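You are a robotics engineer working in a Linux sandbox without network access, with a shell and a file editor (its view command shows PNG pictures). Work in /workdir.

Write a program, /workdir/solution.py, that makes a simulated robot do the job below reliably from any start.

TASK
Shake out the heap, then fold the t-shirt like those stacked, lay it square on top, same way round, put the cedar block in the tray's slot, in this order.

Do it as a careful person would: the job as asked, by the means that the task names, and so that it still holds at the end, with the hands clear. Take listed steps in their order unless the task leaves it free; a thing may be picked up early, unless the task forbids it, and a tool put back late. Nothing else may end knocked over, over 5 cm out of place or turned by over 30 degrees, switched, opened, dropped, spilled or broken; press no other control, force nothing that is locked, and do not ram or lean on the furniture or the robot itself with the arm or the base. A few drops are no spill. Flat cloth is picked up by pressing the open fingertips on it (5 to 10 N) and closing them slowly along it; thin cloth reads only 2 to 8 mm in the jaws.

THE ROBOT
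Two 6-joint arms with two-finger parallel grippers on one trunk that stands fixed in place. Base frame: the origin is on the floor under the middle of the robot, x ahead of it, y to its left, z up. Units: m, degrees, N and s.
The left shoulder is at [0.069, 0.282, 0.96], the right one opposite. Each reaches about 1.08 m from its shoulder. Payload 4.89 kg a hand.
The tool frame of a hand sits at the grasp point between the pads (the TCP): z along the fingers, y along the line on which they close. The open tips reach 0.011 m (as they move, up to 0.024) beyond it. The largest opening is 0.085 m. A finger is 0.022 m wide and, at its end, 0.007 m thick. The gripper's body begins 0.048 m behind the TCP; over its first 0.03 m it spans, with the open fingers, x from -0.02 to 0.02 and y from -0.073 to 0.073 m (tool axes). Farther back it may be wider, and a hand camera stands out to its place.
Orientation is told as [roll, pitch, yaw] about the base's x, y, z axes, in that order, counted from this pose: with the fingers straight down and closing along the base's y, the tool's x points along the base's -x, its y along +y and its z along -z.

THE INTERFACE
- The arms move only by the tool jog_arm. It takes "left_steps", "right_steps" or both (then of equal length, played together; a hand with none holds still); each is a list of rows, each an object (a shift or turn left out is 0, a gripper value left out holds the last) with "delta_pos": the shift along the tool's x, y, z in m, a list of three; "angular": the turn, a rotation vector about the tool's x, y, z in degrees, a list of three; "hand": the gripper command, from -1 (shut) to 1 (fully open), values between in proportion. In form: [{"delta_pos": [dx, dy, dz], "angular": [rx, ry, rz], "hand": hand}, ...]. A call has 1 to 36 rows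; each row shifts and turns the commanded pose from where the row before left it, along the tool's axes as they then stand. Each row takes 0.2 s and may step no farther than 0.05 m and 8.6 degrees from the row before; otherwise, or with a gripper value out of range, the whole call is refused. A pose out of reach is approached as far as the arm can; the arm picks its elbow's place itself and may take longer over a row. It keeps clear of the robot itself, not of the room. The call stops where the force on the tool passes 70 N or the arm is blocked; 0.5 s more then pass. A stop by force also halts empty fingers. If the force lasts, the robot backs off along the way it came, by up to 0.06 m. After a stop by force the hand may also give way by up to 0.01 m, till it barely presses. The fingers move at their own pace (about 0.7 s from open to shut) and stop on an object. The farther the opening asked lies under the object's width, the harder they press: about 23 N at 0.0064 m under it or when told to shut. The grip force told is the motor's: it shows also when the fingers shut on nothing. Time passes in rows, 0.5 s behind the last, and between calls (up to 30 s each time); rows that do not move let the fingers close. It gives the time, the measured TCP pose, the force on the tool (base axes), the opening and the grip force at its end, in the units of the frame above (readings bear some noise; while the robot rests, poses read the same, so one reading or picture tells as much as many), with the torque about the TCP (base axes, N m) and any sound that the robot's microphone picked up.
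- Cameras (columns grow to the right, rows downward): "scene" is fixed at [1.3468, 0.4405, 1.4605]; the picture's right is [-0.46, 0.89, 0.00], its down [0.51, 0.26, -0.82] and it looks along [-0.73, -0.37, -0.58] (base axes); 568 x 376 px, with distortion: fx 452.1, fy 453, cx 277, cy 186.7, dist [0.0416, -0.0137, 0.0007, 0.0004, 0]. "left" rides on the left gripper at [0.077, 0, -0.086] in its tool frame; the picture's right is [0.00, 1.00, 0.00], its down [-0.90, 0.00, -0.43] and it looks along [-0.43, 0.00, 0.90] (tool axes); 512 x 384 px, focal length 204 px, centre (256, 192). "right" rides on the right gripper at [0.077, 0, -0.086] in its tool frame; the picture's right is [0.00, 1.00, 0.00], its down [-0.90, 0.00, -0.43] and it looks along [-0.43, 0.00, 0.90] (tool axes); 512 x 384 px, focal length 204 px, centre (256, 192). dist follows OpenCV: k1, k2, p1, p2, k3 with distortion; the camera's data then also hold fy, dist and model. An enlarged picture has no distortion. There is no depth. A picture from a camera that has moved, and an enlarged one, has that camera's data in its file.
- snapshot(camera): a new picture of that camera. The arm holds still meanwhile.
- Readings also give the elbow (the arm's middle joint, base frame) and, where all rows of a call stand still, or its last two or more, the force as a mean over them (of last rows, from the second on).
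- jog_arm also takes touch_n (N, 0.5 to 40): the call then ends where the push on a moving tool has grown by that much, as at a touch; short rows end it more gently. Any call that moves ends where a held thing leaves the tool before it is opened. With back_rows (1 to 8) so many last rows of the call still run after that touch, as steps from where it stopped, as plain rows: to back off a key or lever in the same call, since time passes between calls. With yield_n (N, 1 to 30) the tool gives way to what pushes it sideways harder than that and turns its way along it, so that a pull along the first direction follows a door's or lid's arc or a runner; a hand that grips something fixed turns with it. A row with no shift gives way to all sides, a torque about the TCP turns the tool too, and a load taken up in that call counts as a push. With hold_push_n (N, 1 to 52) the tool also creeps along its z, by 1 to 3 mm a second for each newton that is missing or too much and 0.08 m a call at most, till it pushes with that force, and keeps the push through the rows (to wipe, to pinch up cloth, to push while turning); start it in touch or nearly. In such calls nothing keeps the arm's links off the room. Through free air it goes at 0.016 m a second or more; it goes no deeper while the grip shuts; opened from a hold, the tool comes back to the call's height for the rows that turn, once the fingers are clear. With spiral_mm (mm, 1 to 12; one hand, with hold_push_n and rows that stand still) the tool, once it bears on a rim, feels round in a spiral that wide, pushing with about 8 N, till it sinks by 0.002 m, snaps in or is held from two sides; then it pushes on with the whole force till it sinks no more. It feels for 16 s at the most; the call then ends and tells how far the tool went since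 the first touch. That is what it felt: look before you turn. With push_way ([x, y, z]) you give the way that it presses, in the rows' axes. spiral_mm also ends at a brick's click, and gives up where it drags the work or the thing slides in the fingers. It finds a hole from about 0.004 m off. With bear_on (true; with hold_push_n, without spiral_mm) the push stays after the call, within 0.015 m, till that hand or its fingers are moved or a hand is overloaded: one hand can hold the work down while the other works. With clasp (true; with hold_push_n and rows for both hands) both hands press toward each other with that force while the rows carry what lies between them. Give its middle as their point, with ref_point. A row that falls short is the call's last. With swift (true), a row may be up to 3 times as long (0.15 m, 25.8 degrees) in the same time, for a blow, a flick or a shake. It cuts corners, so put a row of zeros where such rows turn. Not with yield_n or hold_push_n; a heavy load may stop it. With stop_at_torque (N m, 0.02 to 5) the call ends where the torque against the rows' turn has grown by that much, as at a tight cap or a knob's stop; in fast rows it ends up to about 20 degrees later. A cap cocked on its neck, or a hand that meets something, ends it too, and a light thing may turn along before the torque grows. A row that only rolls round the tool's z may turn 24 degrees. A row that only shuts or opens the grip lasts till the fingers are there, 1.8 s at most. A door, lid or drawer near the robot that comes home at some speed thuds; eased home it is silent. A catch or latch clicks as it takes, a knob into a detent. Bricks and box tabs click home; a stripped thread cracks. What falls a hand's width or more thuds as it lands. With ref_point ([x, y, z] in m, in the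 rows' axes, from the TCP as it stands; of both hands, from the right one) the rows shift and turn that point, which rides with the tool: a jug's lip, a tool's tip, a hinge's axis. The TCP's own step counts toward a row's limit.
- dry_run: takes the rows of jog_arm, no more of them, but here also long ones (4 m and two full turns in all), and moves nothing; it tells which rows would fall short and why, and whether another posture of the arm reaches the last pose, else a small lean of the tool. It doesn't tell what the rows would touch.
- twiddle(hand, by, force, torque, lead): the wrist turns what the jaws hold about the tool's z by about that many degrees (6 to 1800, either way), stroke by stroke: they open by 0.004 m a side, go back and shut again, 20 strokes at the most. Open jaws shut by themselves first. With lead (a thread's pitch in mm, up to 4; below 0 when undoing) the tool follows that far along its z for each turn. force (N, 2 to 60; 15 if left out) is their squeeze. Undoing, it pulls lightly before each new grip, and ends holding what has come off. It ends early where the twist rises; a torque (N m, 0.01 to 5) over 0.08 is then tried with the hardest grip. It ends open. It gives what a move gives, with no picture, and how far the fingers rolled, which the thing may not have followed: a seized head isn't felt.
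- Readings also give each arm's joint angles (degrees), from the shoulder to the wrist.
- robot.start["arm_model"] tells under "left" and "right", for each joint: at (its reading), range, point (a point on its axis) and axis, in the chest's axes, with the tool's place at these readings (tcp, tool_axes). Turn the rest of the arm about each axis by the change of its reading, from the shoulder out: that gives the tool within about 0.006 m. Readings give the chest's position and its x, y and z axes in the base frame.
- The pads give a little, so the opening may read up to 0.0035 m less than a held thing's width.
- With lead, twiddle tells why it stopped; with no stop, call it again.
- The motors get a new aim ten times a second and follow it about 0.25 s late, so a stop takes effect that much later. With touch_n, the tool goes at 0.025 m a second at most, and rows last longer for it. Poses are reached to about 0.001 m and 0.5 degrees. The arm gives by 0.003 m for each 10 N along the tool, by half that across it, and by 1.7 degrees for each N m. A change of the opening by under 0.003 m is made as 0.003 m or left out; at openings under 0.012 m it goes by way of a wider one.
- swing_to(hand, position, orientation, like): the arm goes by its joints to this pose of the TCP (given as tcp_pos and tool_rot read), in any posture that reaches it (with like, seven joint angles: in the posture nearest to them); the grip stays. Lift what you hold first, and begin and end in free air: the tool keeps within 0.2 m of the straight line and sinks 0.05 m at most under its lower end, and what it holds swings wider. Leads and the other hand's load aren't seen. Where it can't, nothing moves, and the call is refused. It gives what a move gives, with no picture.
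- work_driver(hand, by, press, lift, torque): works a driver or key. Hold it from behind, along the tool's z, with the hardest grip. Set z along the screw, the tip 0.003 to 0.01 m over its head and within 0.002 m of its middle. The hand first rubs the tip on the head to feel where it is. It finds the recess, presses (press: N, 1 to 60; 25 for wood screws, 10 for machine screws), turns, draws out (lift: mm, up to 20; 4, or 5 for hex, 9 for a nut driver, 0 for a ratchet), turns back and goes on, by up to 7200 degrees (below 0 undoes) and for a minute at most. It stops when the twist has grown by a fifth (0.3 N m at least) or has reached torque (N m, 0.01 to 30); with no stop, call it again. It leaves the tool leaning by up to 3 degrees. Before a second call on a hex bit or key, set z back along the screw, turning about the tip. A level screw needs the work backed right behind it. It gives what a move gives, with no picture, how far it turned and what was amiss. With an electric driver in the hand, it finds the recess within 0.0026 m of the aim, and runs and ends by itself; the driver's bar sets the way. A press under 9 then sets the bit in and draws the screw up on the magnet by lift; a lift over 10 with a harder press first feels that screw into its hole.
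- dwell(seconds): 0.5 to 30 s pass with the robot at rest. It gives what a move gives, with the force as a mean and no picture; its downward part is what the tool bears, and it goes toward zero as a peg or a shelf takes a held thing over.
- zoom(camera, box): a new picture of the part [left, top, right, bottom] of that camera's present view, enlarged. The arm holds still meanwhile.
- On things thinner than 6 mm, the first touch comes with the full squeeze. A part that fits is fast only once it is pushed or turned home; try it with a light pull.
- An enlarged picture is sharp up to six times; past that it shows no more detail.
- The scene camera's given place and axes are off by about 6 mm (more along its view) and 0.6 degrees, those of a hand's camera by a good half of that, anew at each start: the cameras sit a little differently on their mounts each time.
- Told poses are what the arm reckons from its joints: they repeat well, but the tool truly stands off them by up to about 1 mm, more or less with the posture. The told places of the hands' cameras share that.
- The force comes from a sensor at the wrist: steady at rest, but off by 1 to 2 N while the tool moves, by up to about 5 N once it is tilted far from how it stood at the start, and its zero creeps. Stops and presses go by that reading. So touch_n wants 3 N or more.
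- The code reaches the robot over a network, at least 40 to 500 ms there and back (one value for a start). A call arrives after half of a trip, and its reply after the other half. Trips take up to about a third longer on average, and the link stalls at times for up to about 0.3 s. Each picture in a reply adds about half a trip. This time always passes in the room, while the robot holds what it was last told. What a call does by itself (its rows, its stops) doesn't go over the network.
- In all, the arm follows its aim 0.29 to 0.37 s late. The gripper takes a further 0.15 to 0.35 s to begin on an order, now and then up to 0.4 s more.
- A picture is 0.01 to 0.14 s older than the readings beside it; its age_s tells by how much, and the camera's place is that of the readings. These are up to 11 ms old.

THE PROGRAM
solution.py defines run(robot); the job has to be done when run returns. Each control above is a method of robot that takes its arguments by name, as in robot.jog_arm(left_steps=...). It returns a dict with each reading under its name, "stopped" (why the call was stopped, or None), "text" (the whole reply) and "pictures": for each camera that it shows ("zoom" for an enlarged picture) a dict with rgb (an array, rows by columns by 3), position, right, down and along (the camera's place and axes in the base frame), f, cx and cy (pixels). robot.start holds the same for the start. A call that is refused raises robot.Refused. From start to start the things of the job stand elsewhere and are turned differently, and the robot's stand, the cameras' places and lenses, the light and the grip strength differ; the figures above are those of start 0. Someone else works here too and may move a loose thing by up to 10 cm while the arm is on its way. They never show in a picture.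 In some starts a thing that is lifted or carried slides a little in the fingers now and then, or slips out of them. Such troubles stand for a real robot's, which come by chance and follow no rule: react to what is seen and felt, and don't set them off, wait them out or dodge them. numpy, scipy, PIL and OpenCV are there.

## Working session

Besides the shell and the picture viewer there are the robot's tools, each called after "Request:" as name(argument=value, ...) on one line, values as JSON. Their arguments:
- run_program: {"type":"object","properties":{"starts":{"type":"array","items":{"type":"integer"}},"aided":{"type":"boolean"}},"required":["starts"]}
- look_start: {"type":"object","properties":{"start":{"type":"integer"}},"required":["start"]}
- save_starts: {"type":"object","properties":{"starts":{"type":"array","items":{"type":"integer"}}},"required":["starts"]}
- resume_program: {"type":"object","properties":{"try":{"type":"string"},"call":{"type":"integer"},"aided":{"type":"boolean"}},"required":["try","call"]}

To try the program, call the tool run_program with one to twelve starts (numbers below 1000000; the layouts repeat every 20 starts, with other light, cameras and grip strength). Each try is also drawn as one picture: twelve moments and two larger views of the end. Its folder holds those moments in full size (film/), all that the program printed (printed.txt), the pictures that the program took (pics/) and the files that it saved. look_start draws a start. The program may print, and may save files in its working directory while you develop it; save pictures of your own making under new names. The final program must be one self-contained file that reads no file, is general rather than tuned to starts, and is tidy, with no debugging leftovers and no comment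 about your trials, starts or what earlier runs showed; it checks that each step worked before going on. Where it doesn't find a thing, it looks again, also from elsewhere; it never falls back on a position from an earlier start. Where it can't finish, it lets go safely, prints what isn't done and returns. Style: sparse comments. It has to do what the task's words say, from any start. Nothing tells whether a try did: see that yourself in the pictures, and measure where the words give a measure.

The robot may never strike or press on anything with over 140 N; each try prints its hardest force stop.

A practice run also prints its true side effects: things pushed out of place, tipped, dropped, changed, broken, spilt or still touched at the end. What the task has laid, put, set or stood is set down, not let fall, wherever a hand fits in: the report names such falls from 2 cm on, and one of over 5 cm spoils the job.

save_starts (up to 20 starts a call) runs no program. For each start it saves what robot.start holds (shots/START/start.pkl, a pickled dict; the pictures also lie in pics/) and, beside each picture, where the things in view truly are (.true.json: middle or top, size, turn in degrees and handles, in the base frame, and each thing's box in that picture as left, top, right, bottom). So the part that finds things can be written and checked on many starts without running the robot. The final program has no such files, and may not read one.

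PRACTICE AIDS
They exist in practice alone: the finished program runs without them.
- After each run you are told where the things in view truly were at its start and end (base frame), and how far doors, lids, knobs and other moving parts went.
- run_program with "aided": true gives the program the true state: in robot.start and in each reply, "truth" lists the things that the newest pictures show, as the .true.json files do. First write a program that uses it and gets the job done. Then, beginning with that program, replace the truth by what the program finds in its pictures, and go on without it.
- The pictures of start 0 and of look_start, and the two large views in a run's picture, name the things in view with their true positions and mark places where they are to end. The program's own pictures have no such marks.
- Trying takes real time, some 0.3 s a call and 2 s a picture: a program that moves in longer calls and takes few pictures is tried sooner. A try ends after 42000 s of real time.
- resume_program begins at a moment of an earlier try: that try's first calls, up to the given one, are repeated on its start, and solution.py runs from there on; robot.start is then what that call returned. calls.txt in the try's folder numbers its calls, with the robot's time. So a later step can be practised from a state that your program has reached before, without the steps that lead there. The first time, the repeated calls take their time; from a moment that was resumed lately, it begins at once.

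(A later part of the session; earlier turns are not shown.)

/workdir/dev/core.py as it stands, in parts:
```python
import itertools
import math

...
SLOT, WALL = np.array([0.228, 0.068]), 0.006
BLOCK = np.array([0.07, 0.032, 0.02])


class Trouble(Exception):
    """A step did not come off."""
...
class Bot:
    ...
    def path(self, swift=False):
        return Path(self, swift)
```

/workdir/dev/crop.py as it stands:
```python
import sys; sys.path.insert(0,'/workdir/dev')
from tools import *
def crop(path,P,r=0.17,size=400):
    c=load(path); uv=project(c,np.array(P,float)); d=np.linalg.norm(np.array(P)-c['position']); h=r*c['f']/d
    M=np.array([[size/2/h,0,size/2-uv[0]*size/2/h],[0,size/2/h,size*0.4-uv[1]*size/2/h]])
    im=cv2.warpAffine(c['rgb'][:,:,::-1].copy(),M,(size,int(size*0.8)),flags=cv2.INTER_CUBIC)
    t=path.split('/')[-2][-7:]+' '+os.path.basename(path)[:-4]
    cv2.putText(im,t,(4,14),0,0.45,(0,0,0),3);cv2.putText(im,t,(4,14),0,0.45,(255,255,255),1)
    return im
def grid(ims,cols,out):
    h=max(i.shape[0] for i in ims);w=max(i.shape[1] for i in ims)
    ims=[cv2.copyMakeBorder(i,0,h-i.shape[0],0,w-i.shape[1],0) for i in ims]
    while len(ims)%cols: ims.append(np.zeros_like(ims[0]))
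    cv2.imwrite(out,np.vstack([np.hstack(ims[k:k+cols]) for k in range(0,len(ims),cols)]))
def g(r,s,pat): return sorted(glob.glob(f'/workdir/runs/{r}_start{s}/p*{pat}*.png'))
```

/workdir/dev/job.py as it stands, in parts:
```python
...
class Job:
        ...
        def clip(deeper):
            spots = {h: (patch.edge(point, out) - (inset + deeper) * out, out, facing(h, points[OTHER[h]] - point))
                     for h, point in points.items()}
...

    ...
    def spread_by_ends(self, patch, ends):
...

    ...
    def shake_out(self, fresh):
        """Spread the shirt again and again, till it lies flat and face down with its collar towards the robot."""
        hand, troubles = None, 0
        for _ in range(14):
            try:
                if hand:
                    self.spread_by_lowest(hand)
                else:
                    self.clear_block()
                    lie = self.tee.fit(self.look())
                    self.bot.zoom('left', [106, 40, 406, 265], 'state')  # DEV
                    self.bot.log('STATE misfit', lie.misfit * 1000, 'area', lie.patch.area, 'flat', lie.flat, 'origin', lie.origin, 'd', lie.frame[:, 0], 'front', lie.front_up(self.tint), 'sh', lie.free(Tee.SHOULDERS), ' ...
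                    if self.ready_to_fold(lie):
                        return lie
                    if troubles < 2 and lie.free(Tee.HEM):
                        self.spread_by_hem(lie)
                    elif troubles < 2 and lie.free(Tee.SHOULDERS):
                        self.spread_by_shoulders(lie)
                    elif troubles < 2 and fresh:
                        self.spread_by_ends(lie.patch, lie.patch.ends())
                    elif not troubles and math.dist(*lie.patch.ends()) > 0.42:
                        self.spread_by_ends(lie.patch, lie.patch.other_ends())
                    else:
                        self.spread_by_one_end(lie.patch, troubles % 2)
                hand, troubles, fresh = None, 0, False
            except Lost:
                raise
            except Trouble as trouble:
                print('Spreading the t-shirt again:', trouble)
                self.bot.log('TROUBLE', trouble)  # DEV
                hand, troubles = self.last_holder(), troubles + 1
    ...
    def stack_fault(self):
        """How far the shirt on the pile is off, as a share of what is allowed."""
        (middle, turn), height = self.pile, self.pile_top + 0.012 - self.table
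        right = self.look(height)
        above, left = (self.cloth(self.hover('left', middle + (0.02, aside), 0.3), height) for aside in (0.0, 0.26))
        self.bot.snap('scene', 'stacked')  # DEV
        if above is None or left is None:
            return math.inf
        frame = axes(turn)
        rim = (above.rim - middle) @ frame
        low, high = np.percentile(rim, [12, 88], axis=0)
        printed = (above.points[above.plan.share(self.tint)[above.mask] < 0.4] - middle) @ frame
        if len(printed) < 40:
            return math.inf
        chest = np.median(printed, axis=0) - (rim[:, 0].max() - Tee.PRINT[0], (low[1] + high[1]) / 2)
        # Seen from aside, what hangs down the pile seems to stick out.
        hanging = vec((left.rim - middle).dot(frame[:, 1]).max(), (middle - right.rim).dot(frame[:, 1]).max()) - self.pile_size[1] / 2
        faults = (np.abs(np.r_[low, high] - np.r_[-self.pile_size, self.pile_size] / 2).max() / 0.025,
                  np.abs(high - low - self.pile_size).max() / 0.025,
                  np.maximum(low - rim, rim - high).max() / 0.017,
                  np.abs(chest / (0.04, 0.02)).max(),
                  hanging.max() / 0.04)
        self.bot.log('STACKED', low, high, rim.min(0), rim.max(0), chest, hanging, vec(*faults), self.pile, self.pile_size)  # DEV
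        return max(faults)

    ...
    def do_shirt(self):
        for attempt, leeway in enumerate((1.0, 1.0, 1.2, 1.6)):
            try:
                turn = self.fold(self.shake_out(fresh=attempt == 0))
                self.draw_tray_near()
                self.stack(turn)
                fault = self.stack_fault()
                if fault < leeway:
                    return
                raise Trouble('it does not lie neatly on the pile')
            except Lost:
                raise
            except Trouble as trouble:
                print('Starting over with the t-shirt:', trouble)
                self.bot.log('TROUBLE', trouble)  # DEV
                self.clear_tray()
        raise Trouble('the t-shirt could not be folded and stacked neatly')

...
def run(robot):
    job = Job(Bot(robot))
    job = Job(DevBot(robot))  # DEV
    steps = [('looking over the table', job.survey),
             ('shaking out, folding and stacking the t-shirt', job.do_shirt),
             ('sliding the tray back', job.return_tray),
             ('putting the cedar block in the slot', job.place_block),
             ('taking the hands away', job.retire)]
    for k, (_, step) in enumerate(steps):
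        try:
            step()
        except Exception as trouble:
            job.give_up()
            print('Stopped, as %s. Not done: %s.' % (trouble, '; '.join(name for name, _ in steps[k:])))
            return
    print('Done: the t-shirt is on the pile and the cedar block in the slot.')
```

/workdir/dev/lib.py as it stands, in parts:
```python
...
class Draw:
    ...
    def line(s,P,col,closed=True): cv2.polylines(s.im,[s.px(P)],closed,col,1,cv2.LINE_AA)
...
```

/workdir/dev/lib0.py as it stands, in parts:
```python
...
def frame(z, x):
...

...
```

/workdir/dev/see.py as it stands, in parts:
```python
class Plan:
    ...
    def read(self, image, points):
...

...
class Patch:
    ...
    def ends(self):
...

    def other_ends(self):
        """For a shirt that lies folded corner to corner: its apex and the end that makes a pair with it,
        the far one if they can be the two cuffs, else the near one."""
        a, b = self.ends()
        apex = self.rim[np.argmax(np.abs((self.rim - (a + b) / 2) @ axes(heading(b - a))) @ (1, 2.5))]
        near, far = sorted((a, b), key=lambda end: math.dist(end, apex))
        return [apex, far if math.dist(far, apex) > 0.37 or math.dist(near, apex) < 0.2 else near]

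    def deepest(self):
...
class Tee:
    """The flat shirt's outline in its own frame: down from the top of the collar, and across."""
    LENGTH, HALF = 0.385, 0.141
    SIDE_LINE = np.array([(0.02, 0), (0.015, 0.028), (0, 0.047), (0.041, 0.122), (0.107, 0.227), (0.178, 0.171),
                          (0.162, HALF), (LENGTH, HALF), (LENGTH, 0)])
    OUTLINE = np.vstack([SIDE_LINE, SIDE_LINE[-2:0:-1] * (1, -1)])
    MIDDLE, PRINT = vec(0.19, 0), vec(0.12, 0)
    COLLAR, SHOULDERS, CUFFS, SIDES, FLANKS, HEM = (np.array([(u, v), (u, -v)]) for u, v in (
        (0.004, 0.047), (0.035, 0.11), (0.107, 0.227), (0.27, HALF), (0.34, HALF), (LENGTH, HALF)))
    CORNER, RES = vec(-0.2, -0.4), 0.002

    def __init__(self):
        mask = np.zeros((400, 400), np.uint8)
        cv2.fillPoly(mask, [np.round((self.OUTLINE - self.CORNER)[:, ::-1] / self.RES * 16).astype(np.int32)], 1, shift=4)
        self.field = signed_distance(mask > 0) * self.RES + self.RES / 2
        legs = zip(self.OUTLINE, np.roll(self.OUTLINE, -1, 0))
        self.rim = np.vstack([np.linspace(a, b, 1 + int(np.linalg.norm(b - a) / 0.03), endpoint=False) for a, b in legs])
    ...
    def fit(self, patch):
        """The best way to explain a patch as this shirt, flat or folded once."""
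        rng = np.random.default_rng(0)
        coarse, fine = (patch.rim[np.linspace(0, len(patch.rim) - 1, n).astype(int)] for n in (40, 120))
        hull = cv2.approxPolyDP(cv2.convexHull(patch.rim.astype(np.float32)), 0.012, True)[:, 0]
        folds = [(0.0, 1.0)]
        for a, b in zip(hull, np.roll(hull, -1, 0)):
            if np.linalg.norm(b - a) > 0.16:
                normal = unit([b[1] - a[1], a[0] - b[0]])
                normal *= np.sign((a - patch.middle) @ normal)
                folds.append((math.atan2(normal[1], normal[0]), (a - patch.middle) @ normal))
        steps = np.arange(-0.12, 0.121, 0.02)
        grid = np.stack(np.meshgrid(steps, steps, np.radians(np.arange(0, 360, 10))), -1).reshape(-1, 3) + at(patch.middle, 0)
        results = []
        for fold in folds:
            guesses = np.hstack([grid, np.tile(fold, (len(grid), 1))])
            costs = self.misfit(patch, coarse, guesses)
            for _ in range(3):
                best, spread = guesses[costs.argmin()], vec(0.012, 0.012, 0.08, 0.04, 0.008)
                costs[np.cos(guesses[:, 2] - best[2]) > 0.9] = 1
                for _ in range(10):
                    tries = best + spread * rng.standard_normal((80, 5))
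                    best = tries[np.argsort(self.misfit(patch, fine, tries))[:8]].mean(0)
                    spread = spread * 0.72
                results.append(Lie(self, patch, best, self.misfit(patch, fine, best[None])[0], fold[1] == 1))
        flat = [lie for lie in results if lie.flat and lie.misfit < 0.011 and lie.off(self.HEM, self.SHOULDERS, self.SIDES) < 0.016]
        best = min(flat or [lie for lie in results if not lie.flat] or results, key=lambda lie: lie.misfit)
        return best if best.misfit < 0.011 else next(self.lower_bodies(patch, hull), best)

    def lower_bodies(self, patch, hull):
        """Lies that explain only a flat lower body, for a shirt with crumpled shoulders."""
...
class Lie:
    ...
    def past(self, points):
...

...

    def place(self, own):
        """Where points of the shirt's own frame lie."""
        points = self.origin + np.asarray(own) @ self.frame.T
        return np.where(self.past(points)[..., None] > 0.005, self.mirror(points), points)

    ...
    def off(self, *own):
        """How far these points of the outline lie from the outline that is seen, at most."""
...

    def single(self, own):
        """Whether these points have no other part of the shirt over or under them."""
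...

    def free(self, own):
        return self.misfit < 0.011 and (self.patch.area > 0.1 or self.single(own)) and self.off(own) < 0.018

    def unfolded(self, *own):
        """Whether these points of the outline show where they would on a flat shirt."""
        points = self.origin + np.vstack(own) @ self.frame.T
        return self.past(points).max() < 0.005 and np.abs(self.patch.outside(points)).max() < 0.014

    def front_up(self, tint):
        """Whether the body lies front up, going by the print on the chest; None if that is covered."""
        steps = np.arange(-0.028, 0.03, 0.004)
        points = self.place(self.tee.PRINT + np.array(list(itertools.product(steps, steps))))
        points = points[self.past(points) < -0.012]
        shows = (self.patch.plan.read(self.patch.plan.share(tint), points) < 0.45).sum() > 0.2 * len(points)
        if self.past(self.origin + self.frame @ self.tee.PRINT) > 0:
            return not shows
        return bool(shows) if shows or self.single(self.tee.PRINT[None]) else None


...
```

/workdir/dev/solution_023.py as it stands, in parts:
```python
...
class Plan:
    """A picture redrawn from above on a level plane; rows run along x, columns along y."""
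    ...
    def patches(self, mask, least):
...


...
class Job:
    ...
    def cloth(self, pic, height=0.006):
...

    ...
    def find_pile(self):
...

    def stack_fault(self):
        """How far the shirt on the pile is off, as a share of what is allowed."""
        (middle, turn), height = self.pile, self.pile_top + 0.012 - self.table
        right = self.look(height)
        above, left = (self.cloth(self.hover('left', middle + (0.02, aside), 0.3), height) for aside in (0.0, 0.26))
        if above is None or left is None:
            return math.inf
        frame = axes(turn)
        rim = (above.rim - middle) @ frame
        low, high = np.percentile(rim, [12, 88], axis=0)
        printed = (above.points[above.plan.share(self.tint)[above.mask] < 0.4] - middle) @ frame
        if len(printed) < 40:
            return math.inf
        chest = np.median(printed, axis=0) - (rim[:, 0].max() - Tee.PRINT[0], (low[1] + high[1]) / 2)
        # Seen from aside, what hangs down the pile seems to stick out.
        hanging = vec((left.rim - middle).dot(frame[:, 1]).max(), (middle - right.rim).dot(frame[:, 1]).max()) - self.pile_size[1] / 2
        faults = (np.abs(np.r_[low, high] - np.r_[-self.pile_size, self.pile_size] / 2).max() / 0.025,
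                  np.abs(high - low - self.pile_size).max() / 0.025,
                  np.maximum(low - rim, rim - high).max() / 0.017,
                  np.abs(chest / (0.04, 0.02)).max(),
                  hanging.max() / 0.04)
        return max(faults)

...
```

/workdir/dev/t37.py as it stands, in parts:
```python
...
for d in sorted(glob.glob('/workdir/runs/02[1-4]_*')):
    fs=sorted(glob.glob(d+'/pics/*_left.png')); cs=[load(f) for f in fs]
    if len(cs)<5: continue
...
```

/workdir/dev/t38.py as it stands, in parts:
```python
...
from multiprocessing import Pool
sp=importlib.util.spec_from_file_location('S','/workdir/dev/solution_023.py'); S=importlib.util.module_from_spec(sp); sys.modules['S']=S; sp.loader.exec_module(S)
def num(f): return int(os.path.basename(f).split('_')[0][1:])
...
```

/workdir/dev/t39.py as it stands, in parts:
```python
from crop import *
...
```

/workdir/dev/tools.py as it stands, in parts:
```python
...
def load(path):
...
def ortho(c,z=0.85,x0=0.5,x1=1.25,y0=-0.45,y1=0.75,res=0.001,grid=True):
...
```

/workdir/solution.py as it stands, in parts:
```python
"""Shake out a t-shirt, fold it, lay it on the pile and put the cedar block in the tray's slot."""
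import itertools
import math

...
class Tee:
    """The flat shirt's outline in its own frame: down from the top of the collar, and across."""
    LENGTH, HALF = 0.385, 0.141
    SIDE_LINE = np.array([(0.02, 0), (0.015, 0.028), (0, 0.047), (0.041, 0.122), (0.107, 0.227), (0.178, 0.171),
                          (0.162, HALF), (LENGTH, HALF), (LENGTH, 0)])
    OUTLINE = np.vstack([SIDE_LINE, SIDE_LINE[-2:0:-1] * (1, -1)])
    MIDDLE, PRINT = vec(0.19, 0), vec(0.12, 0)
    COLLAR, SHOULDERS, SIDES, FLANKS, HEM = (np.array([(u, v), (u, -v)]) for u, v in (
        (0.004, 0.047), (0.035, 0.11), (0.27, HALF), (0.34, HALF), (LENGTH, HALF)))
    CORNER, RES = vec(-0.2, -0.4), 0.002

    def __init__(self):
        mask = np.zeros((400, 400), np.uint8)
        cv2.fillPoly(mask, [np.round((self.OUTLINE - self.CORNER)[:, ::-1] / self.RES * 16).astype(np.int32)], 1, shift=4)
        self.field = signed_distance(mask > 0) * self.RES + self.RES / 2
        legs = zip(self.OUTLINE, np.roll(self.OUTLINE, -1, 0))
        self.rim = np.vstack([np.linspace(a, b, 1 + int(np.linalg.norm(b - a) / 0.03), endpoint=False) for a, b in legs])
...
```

```bash
cd /workdir/dev && python3 - <<'EOF'
s=open('see.py').read()
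def sub(a,b):
    global s
    assert s.count(a)==1,a
    s=s.replace(a,b)
sub("""        return best if best.misfit < 0.011 else next(self.lower_bodies(patch, hull), best)
""","""        if best.free(self.HEM) or best.misfit < 0.011 and best.past(best.unfold(self.HEM)).min() > 0:
            return best
        return next(self.lower_bodies(patch, hull), best)
""")
sub("""    def place(self, own):
        \"\"\"Where points of the shirt's own frame lie.\"\"\"
        points = self.origin + np.asarray(own) @ self.frame.T
""","""    def unfold(self, own):
        return self.origin + np.asarray(own) @ self.frame.T

    def place(self, own):
        \"\"\"Where points of the shirt's own frame lie.\"\"\"
        points = self.unfold(own)
""")
sub("""        points = self.origin + np.vstack(own) @ self.frame.T
""","""        points = self.unfold(np.vstack(own))
""")
sub("""        if self.past(self.origin + self.frame @ self.tee.PRINT) > 0:""","""        if self.past(self.unfold(self.tee.PRINT)) > 0:""")
sub("""        return self.misfit < 0.011 and (self.patch.area > 0.1 or self.single(own)) and self.off(own) < 0.018
""","""        clear = self.patch.area > 0.1 or self.single(np.clip(own, (0, -0.11), (1, 0.11)))
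        return self.misfit < 0.011 and clear and self.off(own) < 0.018
""")
open('see.py','w').write(s)
EOF
cat core.py see.py job.py | grep -v '# DEV$' > /tmp/new.py; OMP_NUM_THREADS=1 python3 t39.py /tmp/new.py /tmp/new.pkl
cat > t40.py <<'EOF'
from crop import *
import pickle,sys
A=pickle.load(open('/tmp/old.pkl','rb')); B=pickle.load(open('/tmp/new.pkl','rb')); ims=[]; res=0.0028
for a,b in zip(A,B):
    if (sys.argv[1]=='diff' and (a[1]!=b[1] or np.abs(a[4]-b[4]).max()>0.002)) or sys.argv[1]==b[1]:
        im=ortho(load(a[0]),0.856,0.55,1.08,-0.3,0.42,res,False)
        for x,y in b[4]: cv2.circle(im,(int((0.42-y)/res),int((1.08-x)/res)),1,(255,0,0),-1)
        for x,y in b[5]: cv2.circle(im,(int((0.42-y)/res),int((1.08-x)/res)),4,(0,0,255),1)
        t=a[0].split('/'); cv2.putText(im,'%d %s %s'%(len(ims),t[3].replace('_start',':'),t[-1][:4]),(4,14),0,0.45,(0,0,0),1); cv2.putText(im,'%s>%s f=%s'%(a[1],b[1],b[2]),(4,30),0,0.5,(200,0,0),2); ims.append(im)
print(len(ims)); k=int(sys.argv[2]) if len(sys.argv)>2 else 0; grid(ims[k:k+36],6,'a.png')
EOF
python3 t40.py diff
```

```text
Counter({'hem': 160, 'ready': 112, 'one': 65, 'ends': 53, 'sh': 25})
10
```

View /workdir/dev/a.png

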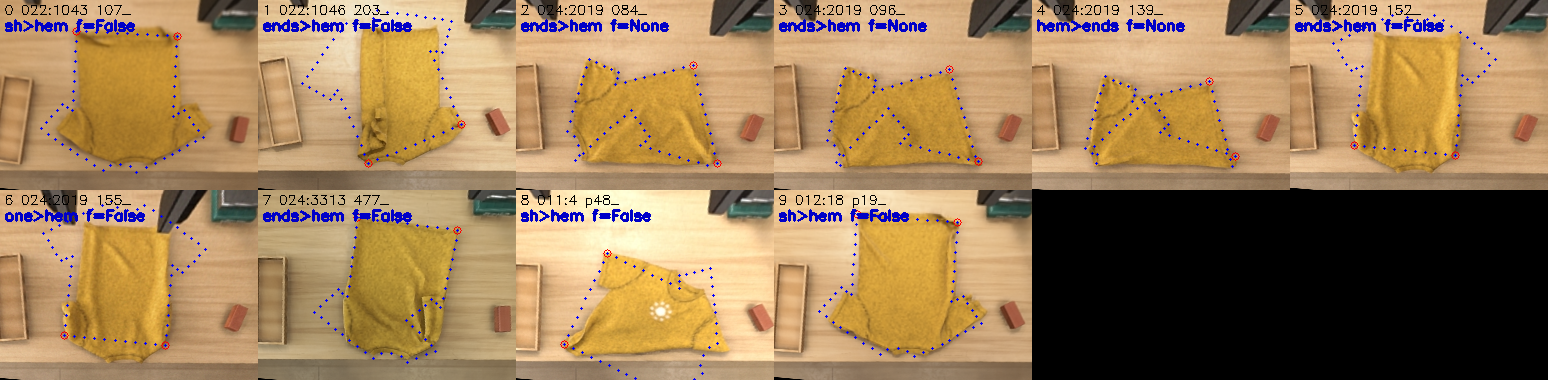

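```bash
cd /workdir/dev && cp see_022.py see.py && python3 - <<'EOF'
s=open('see.py').read()
def sub(a,b):
    global s
    assert s.count(a)==1,a
    s=s.replace(a,b)
sub("""        return self.misfit < 0.011 and (self.patch.area > 0.1 or self.single(own)) and self.off(own) < 0.018
""","""        clear = self.patch.area > 0.1 or self.single(own) or self.single(np.clip(own, (0, -0.11), (1, 0.11)))
        return self.misfit < 0.011 and clear and self.off(own) < 0.018
""")
open('see.py','w').write(s)
EOF
cat core.py see.py job.py | grep -v '# DEV$' > /tmp/new.py; OMP_NUM_THREADS=1 python3 t39.py /tmp/new.py /tmp/new.pkl; python3 t40.py diff; cp a.png b.png
python3 - <<'EOF'
import pickle
from collections import Counter,defaultdict
A=pickle.load(open('/tmp/old.pkl','rb')); seq=defaultdict(list)
for a in A:
    r=a[0].split('/')[3]
    if int(r[:3])>=13: seq[r].append(a[1])
C=defaultdict(Counter)
for r,s in seq.items():
    if len(s)>4: print(r,' '.join(s))
    for i in range(len(s)-1):
        C[s[i]][s[i+1]]+=1
        if i and s[i-1]==s[i]: C[s[i]+'2'][s[i+1]]+=1
for k,v in C.items(): print(k,dict(v))
EOF
python3 t40.py ends
```

```text
Counter({'hem': 155, 'ready': 112, 'one': 66, 'ends': 54, 'sh': 28})
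3
022_start1041 hem ready one one sh ready one one
022_start1042 hem ready one one sh hem ready one one
022_start1043 ends sh hem hem sh ready ready one one ends ends one hem hem ready one one ends ends ends sh ready one one
022_start1044 hem ready one one ends hem hem one one
022_start1045 hem ready ends one sh hem ready one one
022_start1046 hem hem sh one ends ends ends hem ready ends one
023_start2002 hem hem sh ready one
024_start2015 one ends hem ends sh one hem ready one
024_start2019 sh ends ends ends ends ends ends hem ends one sh hem ready one
024_start3313 hem hem sh sh ready one ends ends ends hem sh hem sh hem ends ends sh ends sh sh ends hem ready one
013_start7 hem ready ends ends sh hem ends
014_start6 hem hem hem hem ready
017_start25 hem hem hem hem hem hem ready
017_start30 ends hem hem hem ends hem hem hem ready
021_start1032 one ends hem ready one ends ends ends ends
021_start1040 hem ends ends sh hem ready
hem {'ready': 69, 'hem': 28, 'sh': 6, 'one': 1, 'ends': 6}
ready {'one': 34, 'ready': 1, 'ends': 4}
one {'one': 10, 'sh': 5, 'ends': 8, 'hem': 7}
one2 {'sh': 2, 'ends': 3}
sh {'ready': 7, 'hem': 8, 'one': 2, 'ends': 3, 'sh': 2}
ends {'sh': 7, 'ends': 19, 'one': 4, 'hem': 9}
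hem2 {'sh': 4, 'ready': 13, 'one': 1, 'hem': 9, 'ends': 1}
ready2 {'one': 1}
ends2 {'one': 1, 'ends': 9, 'sh': 4, 'hem': 3}
sh2 {'ready': 1, 'ends': 1}
54
```

View /workdir/dev/a.png

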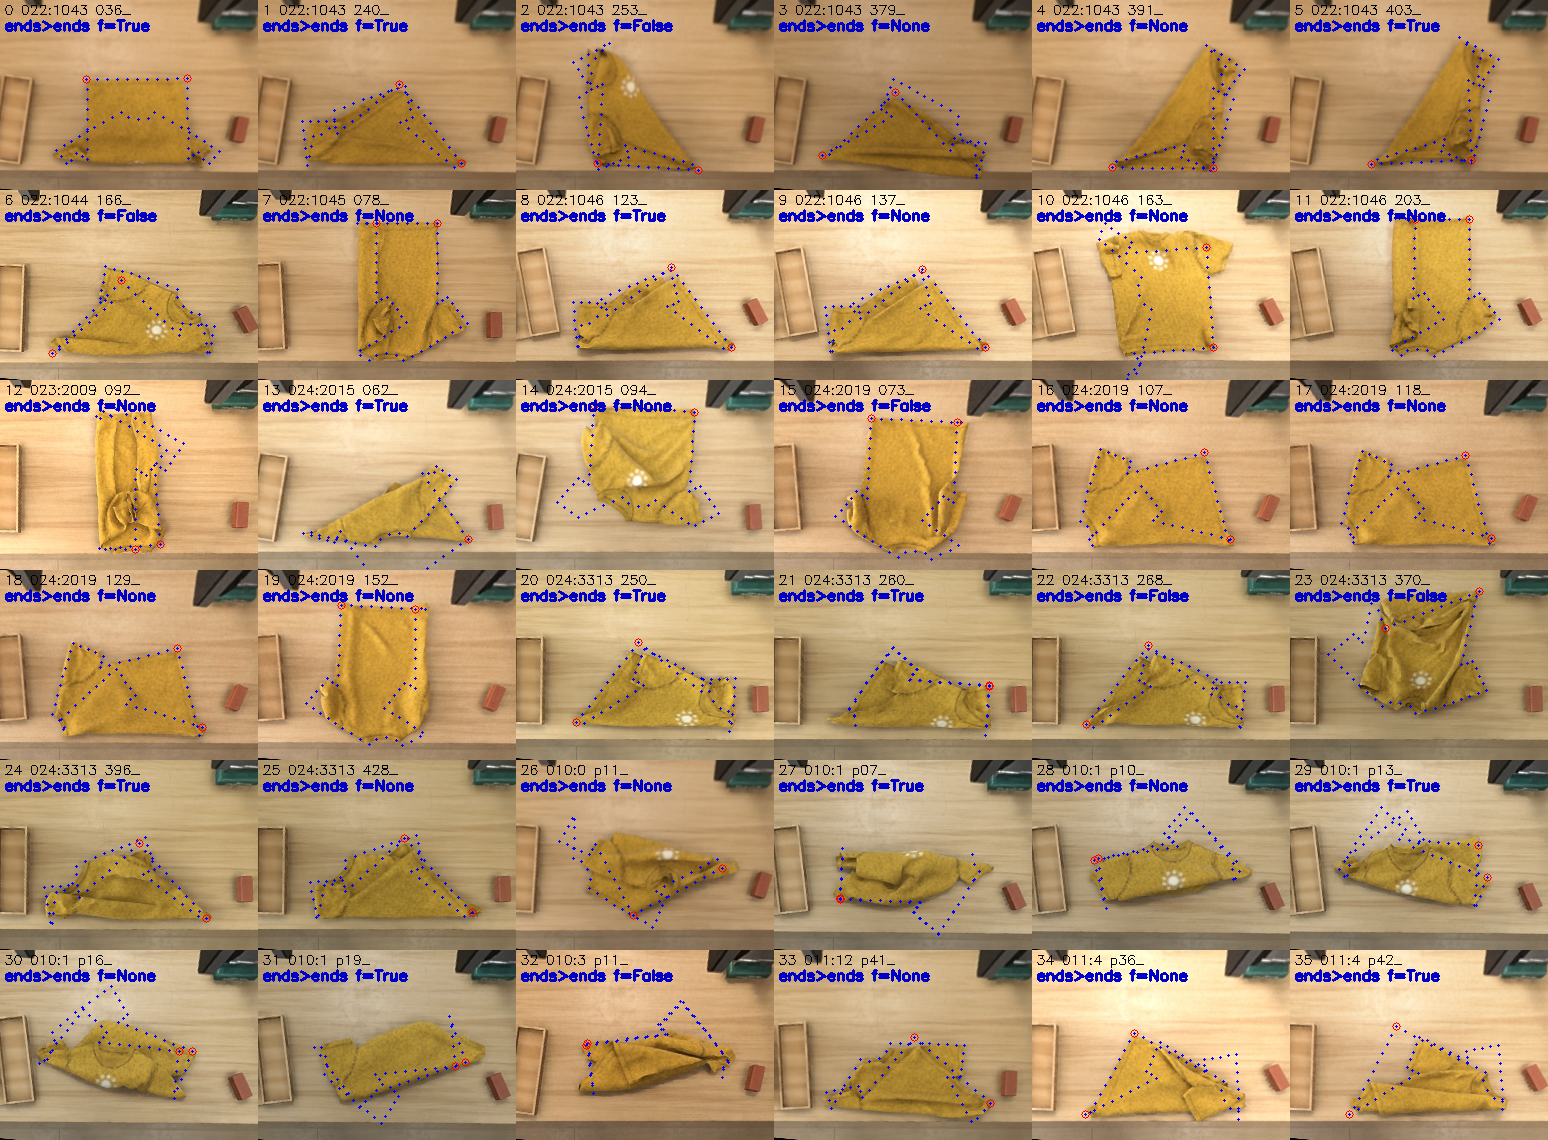

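```bash
cd /workdir/dev && grep -h STACKED ../runs/01[67]*/log.txt ../runs/02[12]*/log.txt | python3 -c "
import sys,re
for l in sys.stdin:
    g=re.findall(r'\[[^\[\]]*\]',l); print(g[4],g[6])
" | paste - - ; cat > t41.py <<'EOF'
from crop import *
import sys, importlib.util
sp=importlib.util.spec_from_file_location('s','/workdir/dev/solution_023.py'); S=importlib.util.module_from_spec(sp); sp.loader.exec_module(S)
class B:
    def __init__(s,pics): s.pics=pics
for d in sorted(glob.glob('/workdir/runs/02[3-9]_*')):
    fs=sorted(glob.glob(d+'/pics/*_left.png')); cs=[load(f) for f in fs]
    ks=[i for i in range(2,len(cs)) if abs(cs[i]['position'][1]-cs[i-1]['position'][1]-0.26)<0.025 and cs[i]['position'][2]<1.27 and cs[i-1]['position'][2]<1.27 and cs[i]['position'][1]>0.5]
    first=S.Plan(cs[1],0.85); near=first.seen&(first.xy[...,0]>0.6)&(first.xy[...,0]<1.0)
    th=first.patches(near&(np.linalg.norm(first.tint,axis=-1)>0.3),0.012); heap=min(th[:3],key=lambda t:abs(t.middle[1])); pile=next(t for t in th if t is not heap)
    for k in ks:
        j=max(i for i in range(k-1) if cs[i]['position'][2]<1.27 and cs[i]['position'][1]>0.25)
        job=S.Job(None); job.tint,job.pile_tint,job.pile_top,job.pile=heap.tint,pile.tint,0.919,(np.zeros(2),0)
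        job.hover=lambda *a:cs[j]; job.find_pile()
        job.look=lambda h:job.cloth(cs[k-2],h); it=iter([cs[k-1],cs[k]]); job.hover=lambda *a:next(it)
        got={}
        def tr(fr,ev,arg):
            if fr.f_code.co_name!='stack_fault': return
            def loc(fr,ev,arg):
                if ev=='return': got.update(fr.f_locals)
                return loc
            return loc
        sys.settrace(tr); job.stack_fault(); sys.settrace(None)
        print(d[-13:],'chest',np.round(got['chest']*1000),'faults',np.round(got['faults'],2),'pile',np.round(job.pile_size*1000))
EOF
python3 t41.py
```

```text
[0.009, 0.002] [0.249, 0.174, 0.559, 0.22, 0.195]	[0.015, 0.011] [0.179, 0.335, 0.563, 0.552, 0.051]
[0.012, 0.003] [0.606, 0.716, 0.412, 0.306, 0.139]	[0.016, 0.003] [0.44, 0.56, 0.706, 0.4, 0.025]
[0.034, 0.005] [0.737, 0.74, 0.394, 0.851, 0.37]	[0.012, 0.004] [0.551, 0.627, 0.459, 0.301, 0.084]
[0.006, -0.007] [0.178, 0.291, 0.551, 0.341, 0.486]	[0.017, 0.004] [0.519, 0.714, 0.558, 0.418, -0.003]
[0.016, 0.004] [0.363, 0.35, 0.5, 0.401, 0.403]	[0.005, -0.005] [0.313, 0.503, 0.738, 0.244, 0.116]
[0.002, 0.009] [0.499, 0.489, 0.495, 0.463, -0.021]	[0.013, -0.001] [0.545, 0.544, 0.665, 0.325, 0.198]
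[0.007, 0.009] [0.528, 0.801, 0.767, 0.47, -0.167]	[0.01, 0.002] [0.36, 0.48, 0.471, 0.25, 0.175]
[0.021, -0.0] [0.316, 0.477, 0.435, 0.537, 0.282]	[0.009, 0.01] [0.46, 0.426, 0.682, 0.513, 0.207]
[0.007, 0.004] [0.316, 0.359, 0.646, 0.21, 0.17]	[0.007, 0.009] [0.311, 0.38, 0.475, 0.434, 0.306]
[0.015, -0.003] [0.299, 0.435, 0.524, 0.369, -0.007]	[0.015, 0.004] [0.355, 0.373, 0.493, 0.379, 0.108]
[0.007, -0.003] [0.5, 0.512, 0.681, 0.165, 0.198]	[0.009, 0.005] [0.568, 0.436, 0.504, 0.234, 0.155]
[0.006, 0.004] [0.327, 0.365, 0.731, 0.213, 0.193]	[0.011, 0.001] [0.682, 0.675, 0.571, 0.28, 0.099]
[0.006, -0.002] [0.645, 0.874, 0.453, 0.157, -0.145]	[0.025, -0.006] [0.283, 0.34, 0.656, 0.615, 0.58]
[0.018, 0.015] [0.266, 0.406, 0.373, 0.738, -0.029]	[0.017, -0.001] [0.255, 0.388, 0.626, 0.417, 0.064]
[0.033, 0.004] [0.233, 0.261, 0.355, 0.832, -0.006]	[-0.002, 0.011] [0.506, 0.479, 0.7, 0.53, 0.445]
[0.015, 0.01] [0.62, 0.727, 0.779, 0.475, -0.051]	[0.022, -0.001] [0.369, 0.507, 0.914, 0.553, 0.031]
[0.009, 0.003] [0.531, 0.528, 0.644, 0.237, 0.655]	[0.008, 0.0] [0.333, 0.538, 0.827, 0.195, -0.023]
[0.016, 0.001] [0.45, 0.35, 0.568, 0.394, 0.409]	
023_start2000 chest [ 6. -3.] faults [0.53 0.48 0.34 0.17 0.06] pile [197. 181.]
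023_start2001 chest [15. -0.] faults [0.43 0.61 0.49 0.37 0.18] pile [195. 177.]
023_start2002 chest [15. 10.] faults [0.64 0.3  0.66 0.5  0.1 ] pile [203. 187.]
023_start2003 chest [ 5. -3.] faults [0.57 0.5  0.79 0.16 0.08] pile [198. 181.]
023_start2004 chest [9. 3.] faults [0.29 0.38 0.44 0.22 0.19] pile [196. 181.]
023_start2005 chest [ 3. -3.] faults [ 0.84  0.68  0.46  0.13 -0.06] pile [200. 183.]
023_start2006 chest [10. -7.] faults [0.28 0.39 0.74 0.36 0.53] pile [196. 179.]
023_start2007 chest [10.  4.] faults [ 0.62  0.52  0.58  0.26 -0.02] pile [198. 182.]
023_start2008 chest [14.  2.] faults [0.5  0.59 0.55 0.35 0.28] pile [196. 180.]
023_start2009 chest [ 8. -5.] faults [0.47 0.42 0.48 0.27 0.42] pile [202. 186.]
023_start2010 chest [14. -1.] faults [0.52 0.71 0.73 0.36 0.21] pile [196. 180.]
023_start2011 chest [ 8. -4.] faults [0.44 0.49 0.61 0.19 0.4 ] pile [200. 184.]
024_start2012 chest [24.  3.] faults [0.34 0.15 0.46 0.6  0.2 ] pile [206. 189.]
024_start2013 chest [8. 6.] faults [0.52 0.47 0.48 0.31 0.59] pile [196. 180.]
024_start2014 chest [18. -1.] faults [0.52 0.69 0.59 0.45 0.18] pile [196. 180.]
024_start2015 chest [  5. -15.] faults [0.33 0.35 0.62 0.76 0.29] pile [195. 180.]
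024_start2016 chest [18.  6.] faults [ 0.42  0.67  0.41  0.46 -0.02] pile [197. 181.]
024_start2017 chest [17.  1.] faults [0.49 0.62 0.6  0.43 0.16] pile [194. 178.]
024_start2018 chest [4. 6.] faults [0.57 0.57 0.61 0.3  0.01] pile [200. 183.]
024_start2019 chest [15.  8.] faults [0.59 0.53 0.48 0.41 0.03] pile [195. 179.]
024_start3100 chest [ 5. -0.] faults [0.85 0.57 0.82 0.11 0.07] pile [201. 184.]
024_start3207 chest [19.  2.] faults [0.36 0.46 0.43 0.46 0.25] pile [198. 182.]
024_start3313 chest [43.  8.] faults [0.62 0.7  0.82 1.06 0.43] pile [200. 183.]
024_start3313 chest [35. 12.] faults [0.63 0.71 0.51 0.88 0.57] pile [199. 183.]
024_start3418 chest [14.  2.] faults [0.28 0.26 0.76 0.36 0.14] pile [199. 184.]
```

```bash
cd /workdir/dev && sed -i "s|'pile',np.round(job.pile_size\*1000))|'ptp-pile',np.round(1000*(np.ptp(got['rim'],axis=0)-job.pile_size)),'out',np.round(1000*np.r_[-got['rim'].min(0),got['rim'].max(0)]-1000*np.r_[job.pile_size,job.pile_size]/2))|; s|'faults',np.round(got\['faults'\],2),||" t41.py && python3 t41.py; for f in ../runs/01[67]*/log.txt ../runs/02[12]*/log.txt; do grep STACKED $f | python3 -c "
import sys,re,numpy as np
for l in sys.stdin:
    g=[np.array(eval(x)) for x in re.findall(r'\[[^\[\]]*\]',l)]; print('$f'[8:-8].replace('_start',':'),np.round(1000*g[4]),np.round(1000*(g[3]-g[2]-g[-1])))
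"; done | paste - - -
```

```text
023_start2000 chest [ 6. -3.] ptp-pile [ 2. -6.] out [ 9.  3. -8. -9.]
023_start2001 chest [15. -0.] ptp-pile [-2. -4.] out [ 0. -1. -2. -3.]
023_start2002 chest [15. 10.] ptp-pile [8. 5.] out [12.  6. -5. -0.]
023_start2003 chest [ 5. -3.] ptp-pile [ 4. 10.] out [ 5. -2. -1. 11.]
023_start2004 chest [9. 3.] ptp-pile [ 3. 12.] out [3. 6. 0. 5.]
023_start2005 chest [ 3. -3.] ptp-pile [-3. -5.] out [ 10.  -4. -13.  -0.]
023_start2006 chest [10. -7.] ptp-pile [6. 7.] out [-3.  9.  9. -2.]
023_start2007 chest [10.  4.] ptp-pile [-1. -6.] out [ 5. -6. -6.  0.]
023_start2008 chest [14.  2.] ptp-pile [-3.  4.] out [ 0. -0. -3.  4.]
023_start2009 chest [ 8. -5.] ptp-pile [-1. 13.] out [ 3.  4. -4.  9.]
023_start2010 chest [14. -1.] ptp-pile [ 1. -3.] out [-8. -6.  9.  2.]
023_start2011 chest [ 8. -4.] ptp-pile [-0. 17.] out [-9. 10.  9.  7.]
024_start2012 chest [24.  3.] ptp-pile [8. 8.] out [ 8. -1.  0.  9.]
024_start2013 chest [8. 6.] ptp-pile [ 7. 22.] out [-3. 19.  9.  2.]
024_start2014 chest [18. -1.] ptp-pile [ 0. -4.] out [-5. -9.  5.  5.]
024_start2015 chest [  5. -15.] ptp-pile [ 5. 10.] out [3. 1. 2. 9.]
024_start2016 chest [18.  6.] ptp-pile [-0. -8.] out [ 1. -2. -1. -6.]
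024_start2017 chest [17.  1.] ptp-pile [-0. -7.] out [ 2. -6. -2. -1.]
024_start2018 chest [4. 6.] ptp-pile [-2.  6.] out [ 2.  0. -4.  6.]
024_start2019 chest [15.  8.] ptp-pile [-2. -4.] out [ 4. -0. -7. -4.]
024_start3100 chest [ 5. -0.] ptp-pile [-4. 10.] out [ 10.  -1. -15.  10.]
024_start3207 chest [19.  2.] ptp-pile [-5.  4.] out [-1. -0. -4.  4.]
024_start3313 chest [43.  8.] ptp-pile [ 1. 31.] out [-11.  15.  12.  17.]
024_start3313 chest [35. 12.] ptp-pile [-6. 29.] out [-13.  13.   7.  17.]
024_start3418 chest [14.  2.] ptp-pile [ 5. 14.] out [2. 8. 2. 7.]
016:31 [9. 2.] [10. 16.]	016:32 [15. 11.] [3. 4.]	016:33 [12.  3.] [ -6. -11.]
016:34 [16.  3.] [0. 0.]	016:35 [34.  5.] [-10.  -1.]	016:37 [12.  4.] [-4.  5.]
017:20 [ 6. -7.] [ 6. 12.]	017:21 [17.  4.] [-2. -9.]	017:23 [16.  4.] [ 2. 11.]
017:25 [ 5. -5.] [4. 4.]	017:26 [2. 9.] [-2.  2.]	017:27 [13. -1.] [ 1. -5.]
017:28 [7. 9.] [  4. -13.]	017:29 [10.  2.] [ 0. -6.]	017:36 [21. -0.] [-2.  3.]
017:38 [ 9. 10.] [ 5. 12.]	021:1006 [7. 4.] [4. 7.]	021:1009 [7. 9.] [ 3. 15.]
021:1010 [15. -3.] [ 0. -3.]	021:1018 [15.  4.] [ 1. 11.]	021:1021 [ 7. -3.] [0. 7.]
021:1022 [9. 5.] [1. 2.]	021:1025 [6. 4.] [8. 9.]	021:1029 [11.  1.] [-3. -6.]
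021:1030 [ 6. -2.] [ -1. -15.]	021:1037 [25. -6.] [3. 5.]	021:1040 [18. 15.] [ 0. -3.]
022:1041 [17. -1.] [5. 1.]	022:1041 [33.  4.] [ 6. -1.]	022:1042 [-2. 11.] [ 1. 26.]
022:1042 [15. 10.] [ 0. -8.]	022:1043 [22. -1.] [10. -2.]	022:1044 [9. 3.] [ 1. 18.]
022:1045 [8. 0.] [ 4. -3.]	022:1046 [16.  1.] [4. 6.]	
```

```bash
cd /workdir/dev && python3 - <<'EOF'
def edit(p,pairs):
    s=open(p).read()
    for a,b in pairs:
        assert s.count(a)==1,a
        s=s.replace(a,b)
    open(p,'w').write(s)
edit('see.py',[
('''    def other_ends(self):
        """For a shirt that lies folded corner to corner: its apex and the end that makes a pair with it,
        the far one if they can be the two cuffs, else the near one."""
''','''    def corner_pairs(self):
        """For a shirt that lies folded corner to corner: its apex paired with either end,
        first the far one if they can be the two cuffs, else the near one."""
'''),
('''        return [apex, far if math.dist(far, apex) > 0.37 or math.dist(near, apex) < 0.2 else near]
''','''        cuffs = math.dist(far, apex) > 0.37 or math.dist(near, apex) < 0.2
        return [[apex, end] for end in ((far, near) if cuffs else (near, far))]
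'''),
("""    COLLAR, SHOULDERS, CUFFS, SIDES, FLANKS, HEM = (np.array([(u, v), (u, -v)]) for u, v in (
        (0.004, 0.047), (0.035, 0.11), (0.107, 0.227), (0.27, HALF), (0.34, HALF), (LENGTH, HALF)))""",
"""    COLLAR, SHOULDERS, SIDES, FLANKS, HEM = (np.array([(u, v), (u, -v)]) for u, v in (
        (0.004, 0.047), (0.035, 0.11), (0.27, HALF), (0.34, HALF), (LENGTH, HALF)))"""),
])
edit('core.py',[("import itertools\n", '"""Shake out a t-shirt, fold it, lay it on the pile and put the cedar block in the tray\'s slot."""\nimport itertools\n')])
edit('job.py',[
("(Tee.COLLAR, Tee.HEM, Tee.SIDES, Tee.CUFFS)","(Tee.COLLAR, Tee.HEM, Tee.SIDES)"),
('''        hand, troubles = None, 0
        for _ in range(14):
''','''        hand, troubles, next_pair = None, 0, 0
        for _ in range(14):
            pair, next_pair = next_pair, 0
'''),
('''                    elif not troubles and math.dist(*lie.patch.ends()) > 0.42:
                        self.spread_by_ends(lie.patch, lie.patch.other_ends())
''','''                    elif not troubles and pair < 2 and math.dist(*lie.patch.ends()) > 0.42:
                        self.spread_by_ends(lie.patch, lie.patch.corner_pairs()[pair])
                        next_pair = pair + 1
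'''),
('''                  np.abs(high - low - self.pile_size).max() / 0.025,
''','''                  np.abs(high - low - self.pile_size).max() / 0.025,
                  (np.ptp(rim, axis=0) - self.pile_size).max() / 0.024,
'''),
("np.abs(chest / (0.04, 0.02)).max()","np.abs(chest / (0.03, 0.014)).max()"),
('''        for attempt, leeway in enumerate((1.0, 1.0, 1.2, 1.6)):
''','''        for attempt in range(ATTEMPTS):
'''),
('''                fault = self.stack_fault()
                if fault < leeway:
                    return
                raise Trouble('it does not lie neatly on the pile')
''','''                if self.stack_fault() < 1:
                    return
                if attempt == ATTEMPTS - 1:
                    print('Not done: the t-shirt lies less neatly than asked.')
                    return
                raise Trouble('it does not lie neatly on the pile')
'''),
("print('Done: the t-shirt is on the pile and the cedar block in the slot.')","print('The t-shirt is on the pile and the cedar block in the slot.')"),
])
edit('core.py',[("BLOCK = np.array([0.07, 0.032, 0.02])\n","BLOCK = np.array([0.07, 0.032, 0.02])\nATTEMPTS = 5\n")])
EOF
cat > final.sh <<'EOF'
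#!/bin/sh
cd /workdir; cat dev/core.py dev/see.py dev/job.py | grep -v '# DEV$' > solution.py; python3 -m py_compile solution.py && rm -rf __pycache__
EOF
./final.sh; diff solution_023.py ../solution.py
sed -e "s|/workdir/dev/solution_023.py|/workdir/solution.py|" -e "s|print(d\[-13:\].*|print(d[-9:],round(max(got['faults']),2),end='; ')|" t41.py > t42.py; python3 t42.py; echo
python3 - <<'EOF'
import sys,pickle,math,importlib.util
sys.path.insert(0,'/workdir/dev')
from crop import *
def L(n,p):
    sp=importlib.util.spec_from_file_location(n,p); S=importlib.util.module_from_spec(sp); sp.loader.exec_module(S); return S
O,N=L('o','/workdir/dev/solution_023.py'),L('n','/workdir/solution.py')
st=dict(pickle.load(open('/tmp/states2.pkl','rb'))); jo,jn=O.Job(None),N.Job(None); ims=[]; res=0.0028
for r in pickle.load(open('/tmp/new.pkl','rb')):
    if r[1]!='ends': continue
    jo.tint=jn.tint=st[r[0]]; c=load(r[0]); a=jo.cloth(c).other_ends(); b=jn.cloth(c).corner_pairs()
    assert np.allclose(a,b[0])
    if '022_' in r[0] or '024_' in r[0]:
        im=ortho(c,0.856,0.55,1.08,-0.3,0.42,res,False)
        for pr,col in zip(b,((0,0,255),(255,0,0))): cv2.line(im,*[(int((0.42-y)/res),int((1.08-x)/res)) for x,y in pr],col,1)
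        ims.append(im)
grid(ims[:24],6,'/workdir/dev/a.png'); print('same first choice')
EOF
```

```text
17a18
> ATTEMPTS = 5
359,361c360,362
<     def other_ends(self):
<         """For a shirt that lies folded corner to corner: its apex and the end that makes a pair with it,
<         the far one if they can be the two cuffs, else the near one."""
---
>     def corner_pairs(self):
>         """For a shirt that lies folded corner to corner: its apex paired with either end,
>         first the far one if they can be the two cuffs, else the near one."""
365c366,367
<         return [apex, far if math.dist(far, apex) > 0.37 or math.dist(near, apex) < 0.2 else near]
---
>         cuffs = math.dist(far, apex) > 0.37 or math.dist(near, apex) < 0.2
>         return [[apex, end] for end in ((far, near) if cuffs else (near, far))]
518c520,521
<         return self.misfit < 0.011 and (self.patch.area > 0.1 or self.single(own)) and self.off(own) < 0.018
---
>         clear = self.patch.area > 0.1 or self.single(own) or self.single(np.clip(own, (0, -0.11), (1, 0.11)))
>         return self.misfit < 0.011 and clear and self.off(own) < 0.018
936c939
<         hand, troubles = None, 0
---
>         hand, troubles, next_pair = None, 0, 0
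937a941
>             pair, next_pair = next_pair, 0
952,953c956,958
<                     elif not troubles and math.dist(*lie.patch.ends()) > 0.42:
<                         self.spread_by_ends(lie.patch, lie.patch.other_ends())
---
>                     elif not troubles and pair < 2 and math.dist(*lie.patch.ends()) > 0.42:
>                         self.spread_by_ends(lie.patch, lie.patch.corner_pairs()[pair])
>                         next_pair = pair + 1
1165a1171
>                   (np.ptp(rim, axis=0) - self.pile_size).max() / 0.024,
1167c1173
<                   np.abs(chest / (0.04, 0.02)).max(),
---
>                   np.abs(chest / (0.03, 0.014)).max(),
1186c1192
<         for attempt, leeway in enumerate((1.0, 1.0, 1.2, 1.6)):
---
>         for attempt in range(ATTEMPTS):
1191c1197,1200
<                 if self.stack_fault() < leeway:
---
>                 if self.stack_fault() < 1:
>                     return
>                 if attempt == ATTEMPTS - 1:
>                     print('Not done: the t-shirt lies less neatly than asked.')
1286c1295
<     print('Done: the t-shirt is on the pile and the cedar block in the slot.')
---
>     print('The t-shirt is on the pile and the cedar block in the slot.')
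start2000 0.53; start2001 0.61; start2002 0.71; start2003 0.79; start2004 0.5; start2005 0.84; start2006 0.74; start2007 0.62; start2008 0.59; start2009 0.53; start2010 0.73; start2011 0.72; start2012 0.8; start2013 0.9; start2014 0.69; start2015 1.08; start2016 0.67; start2017 0.62; start2018 0.61; start2019 0.59; start3100 0.85; start3207 0.62; start3313 1.42; start3313 1.23; start3418 0.76; 
same first choice
```

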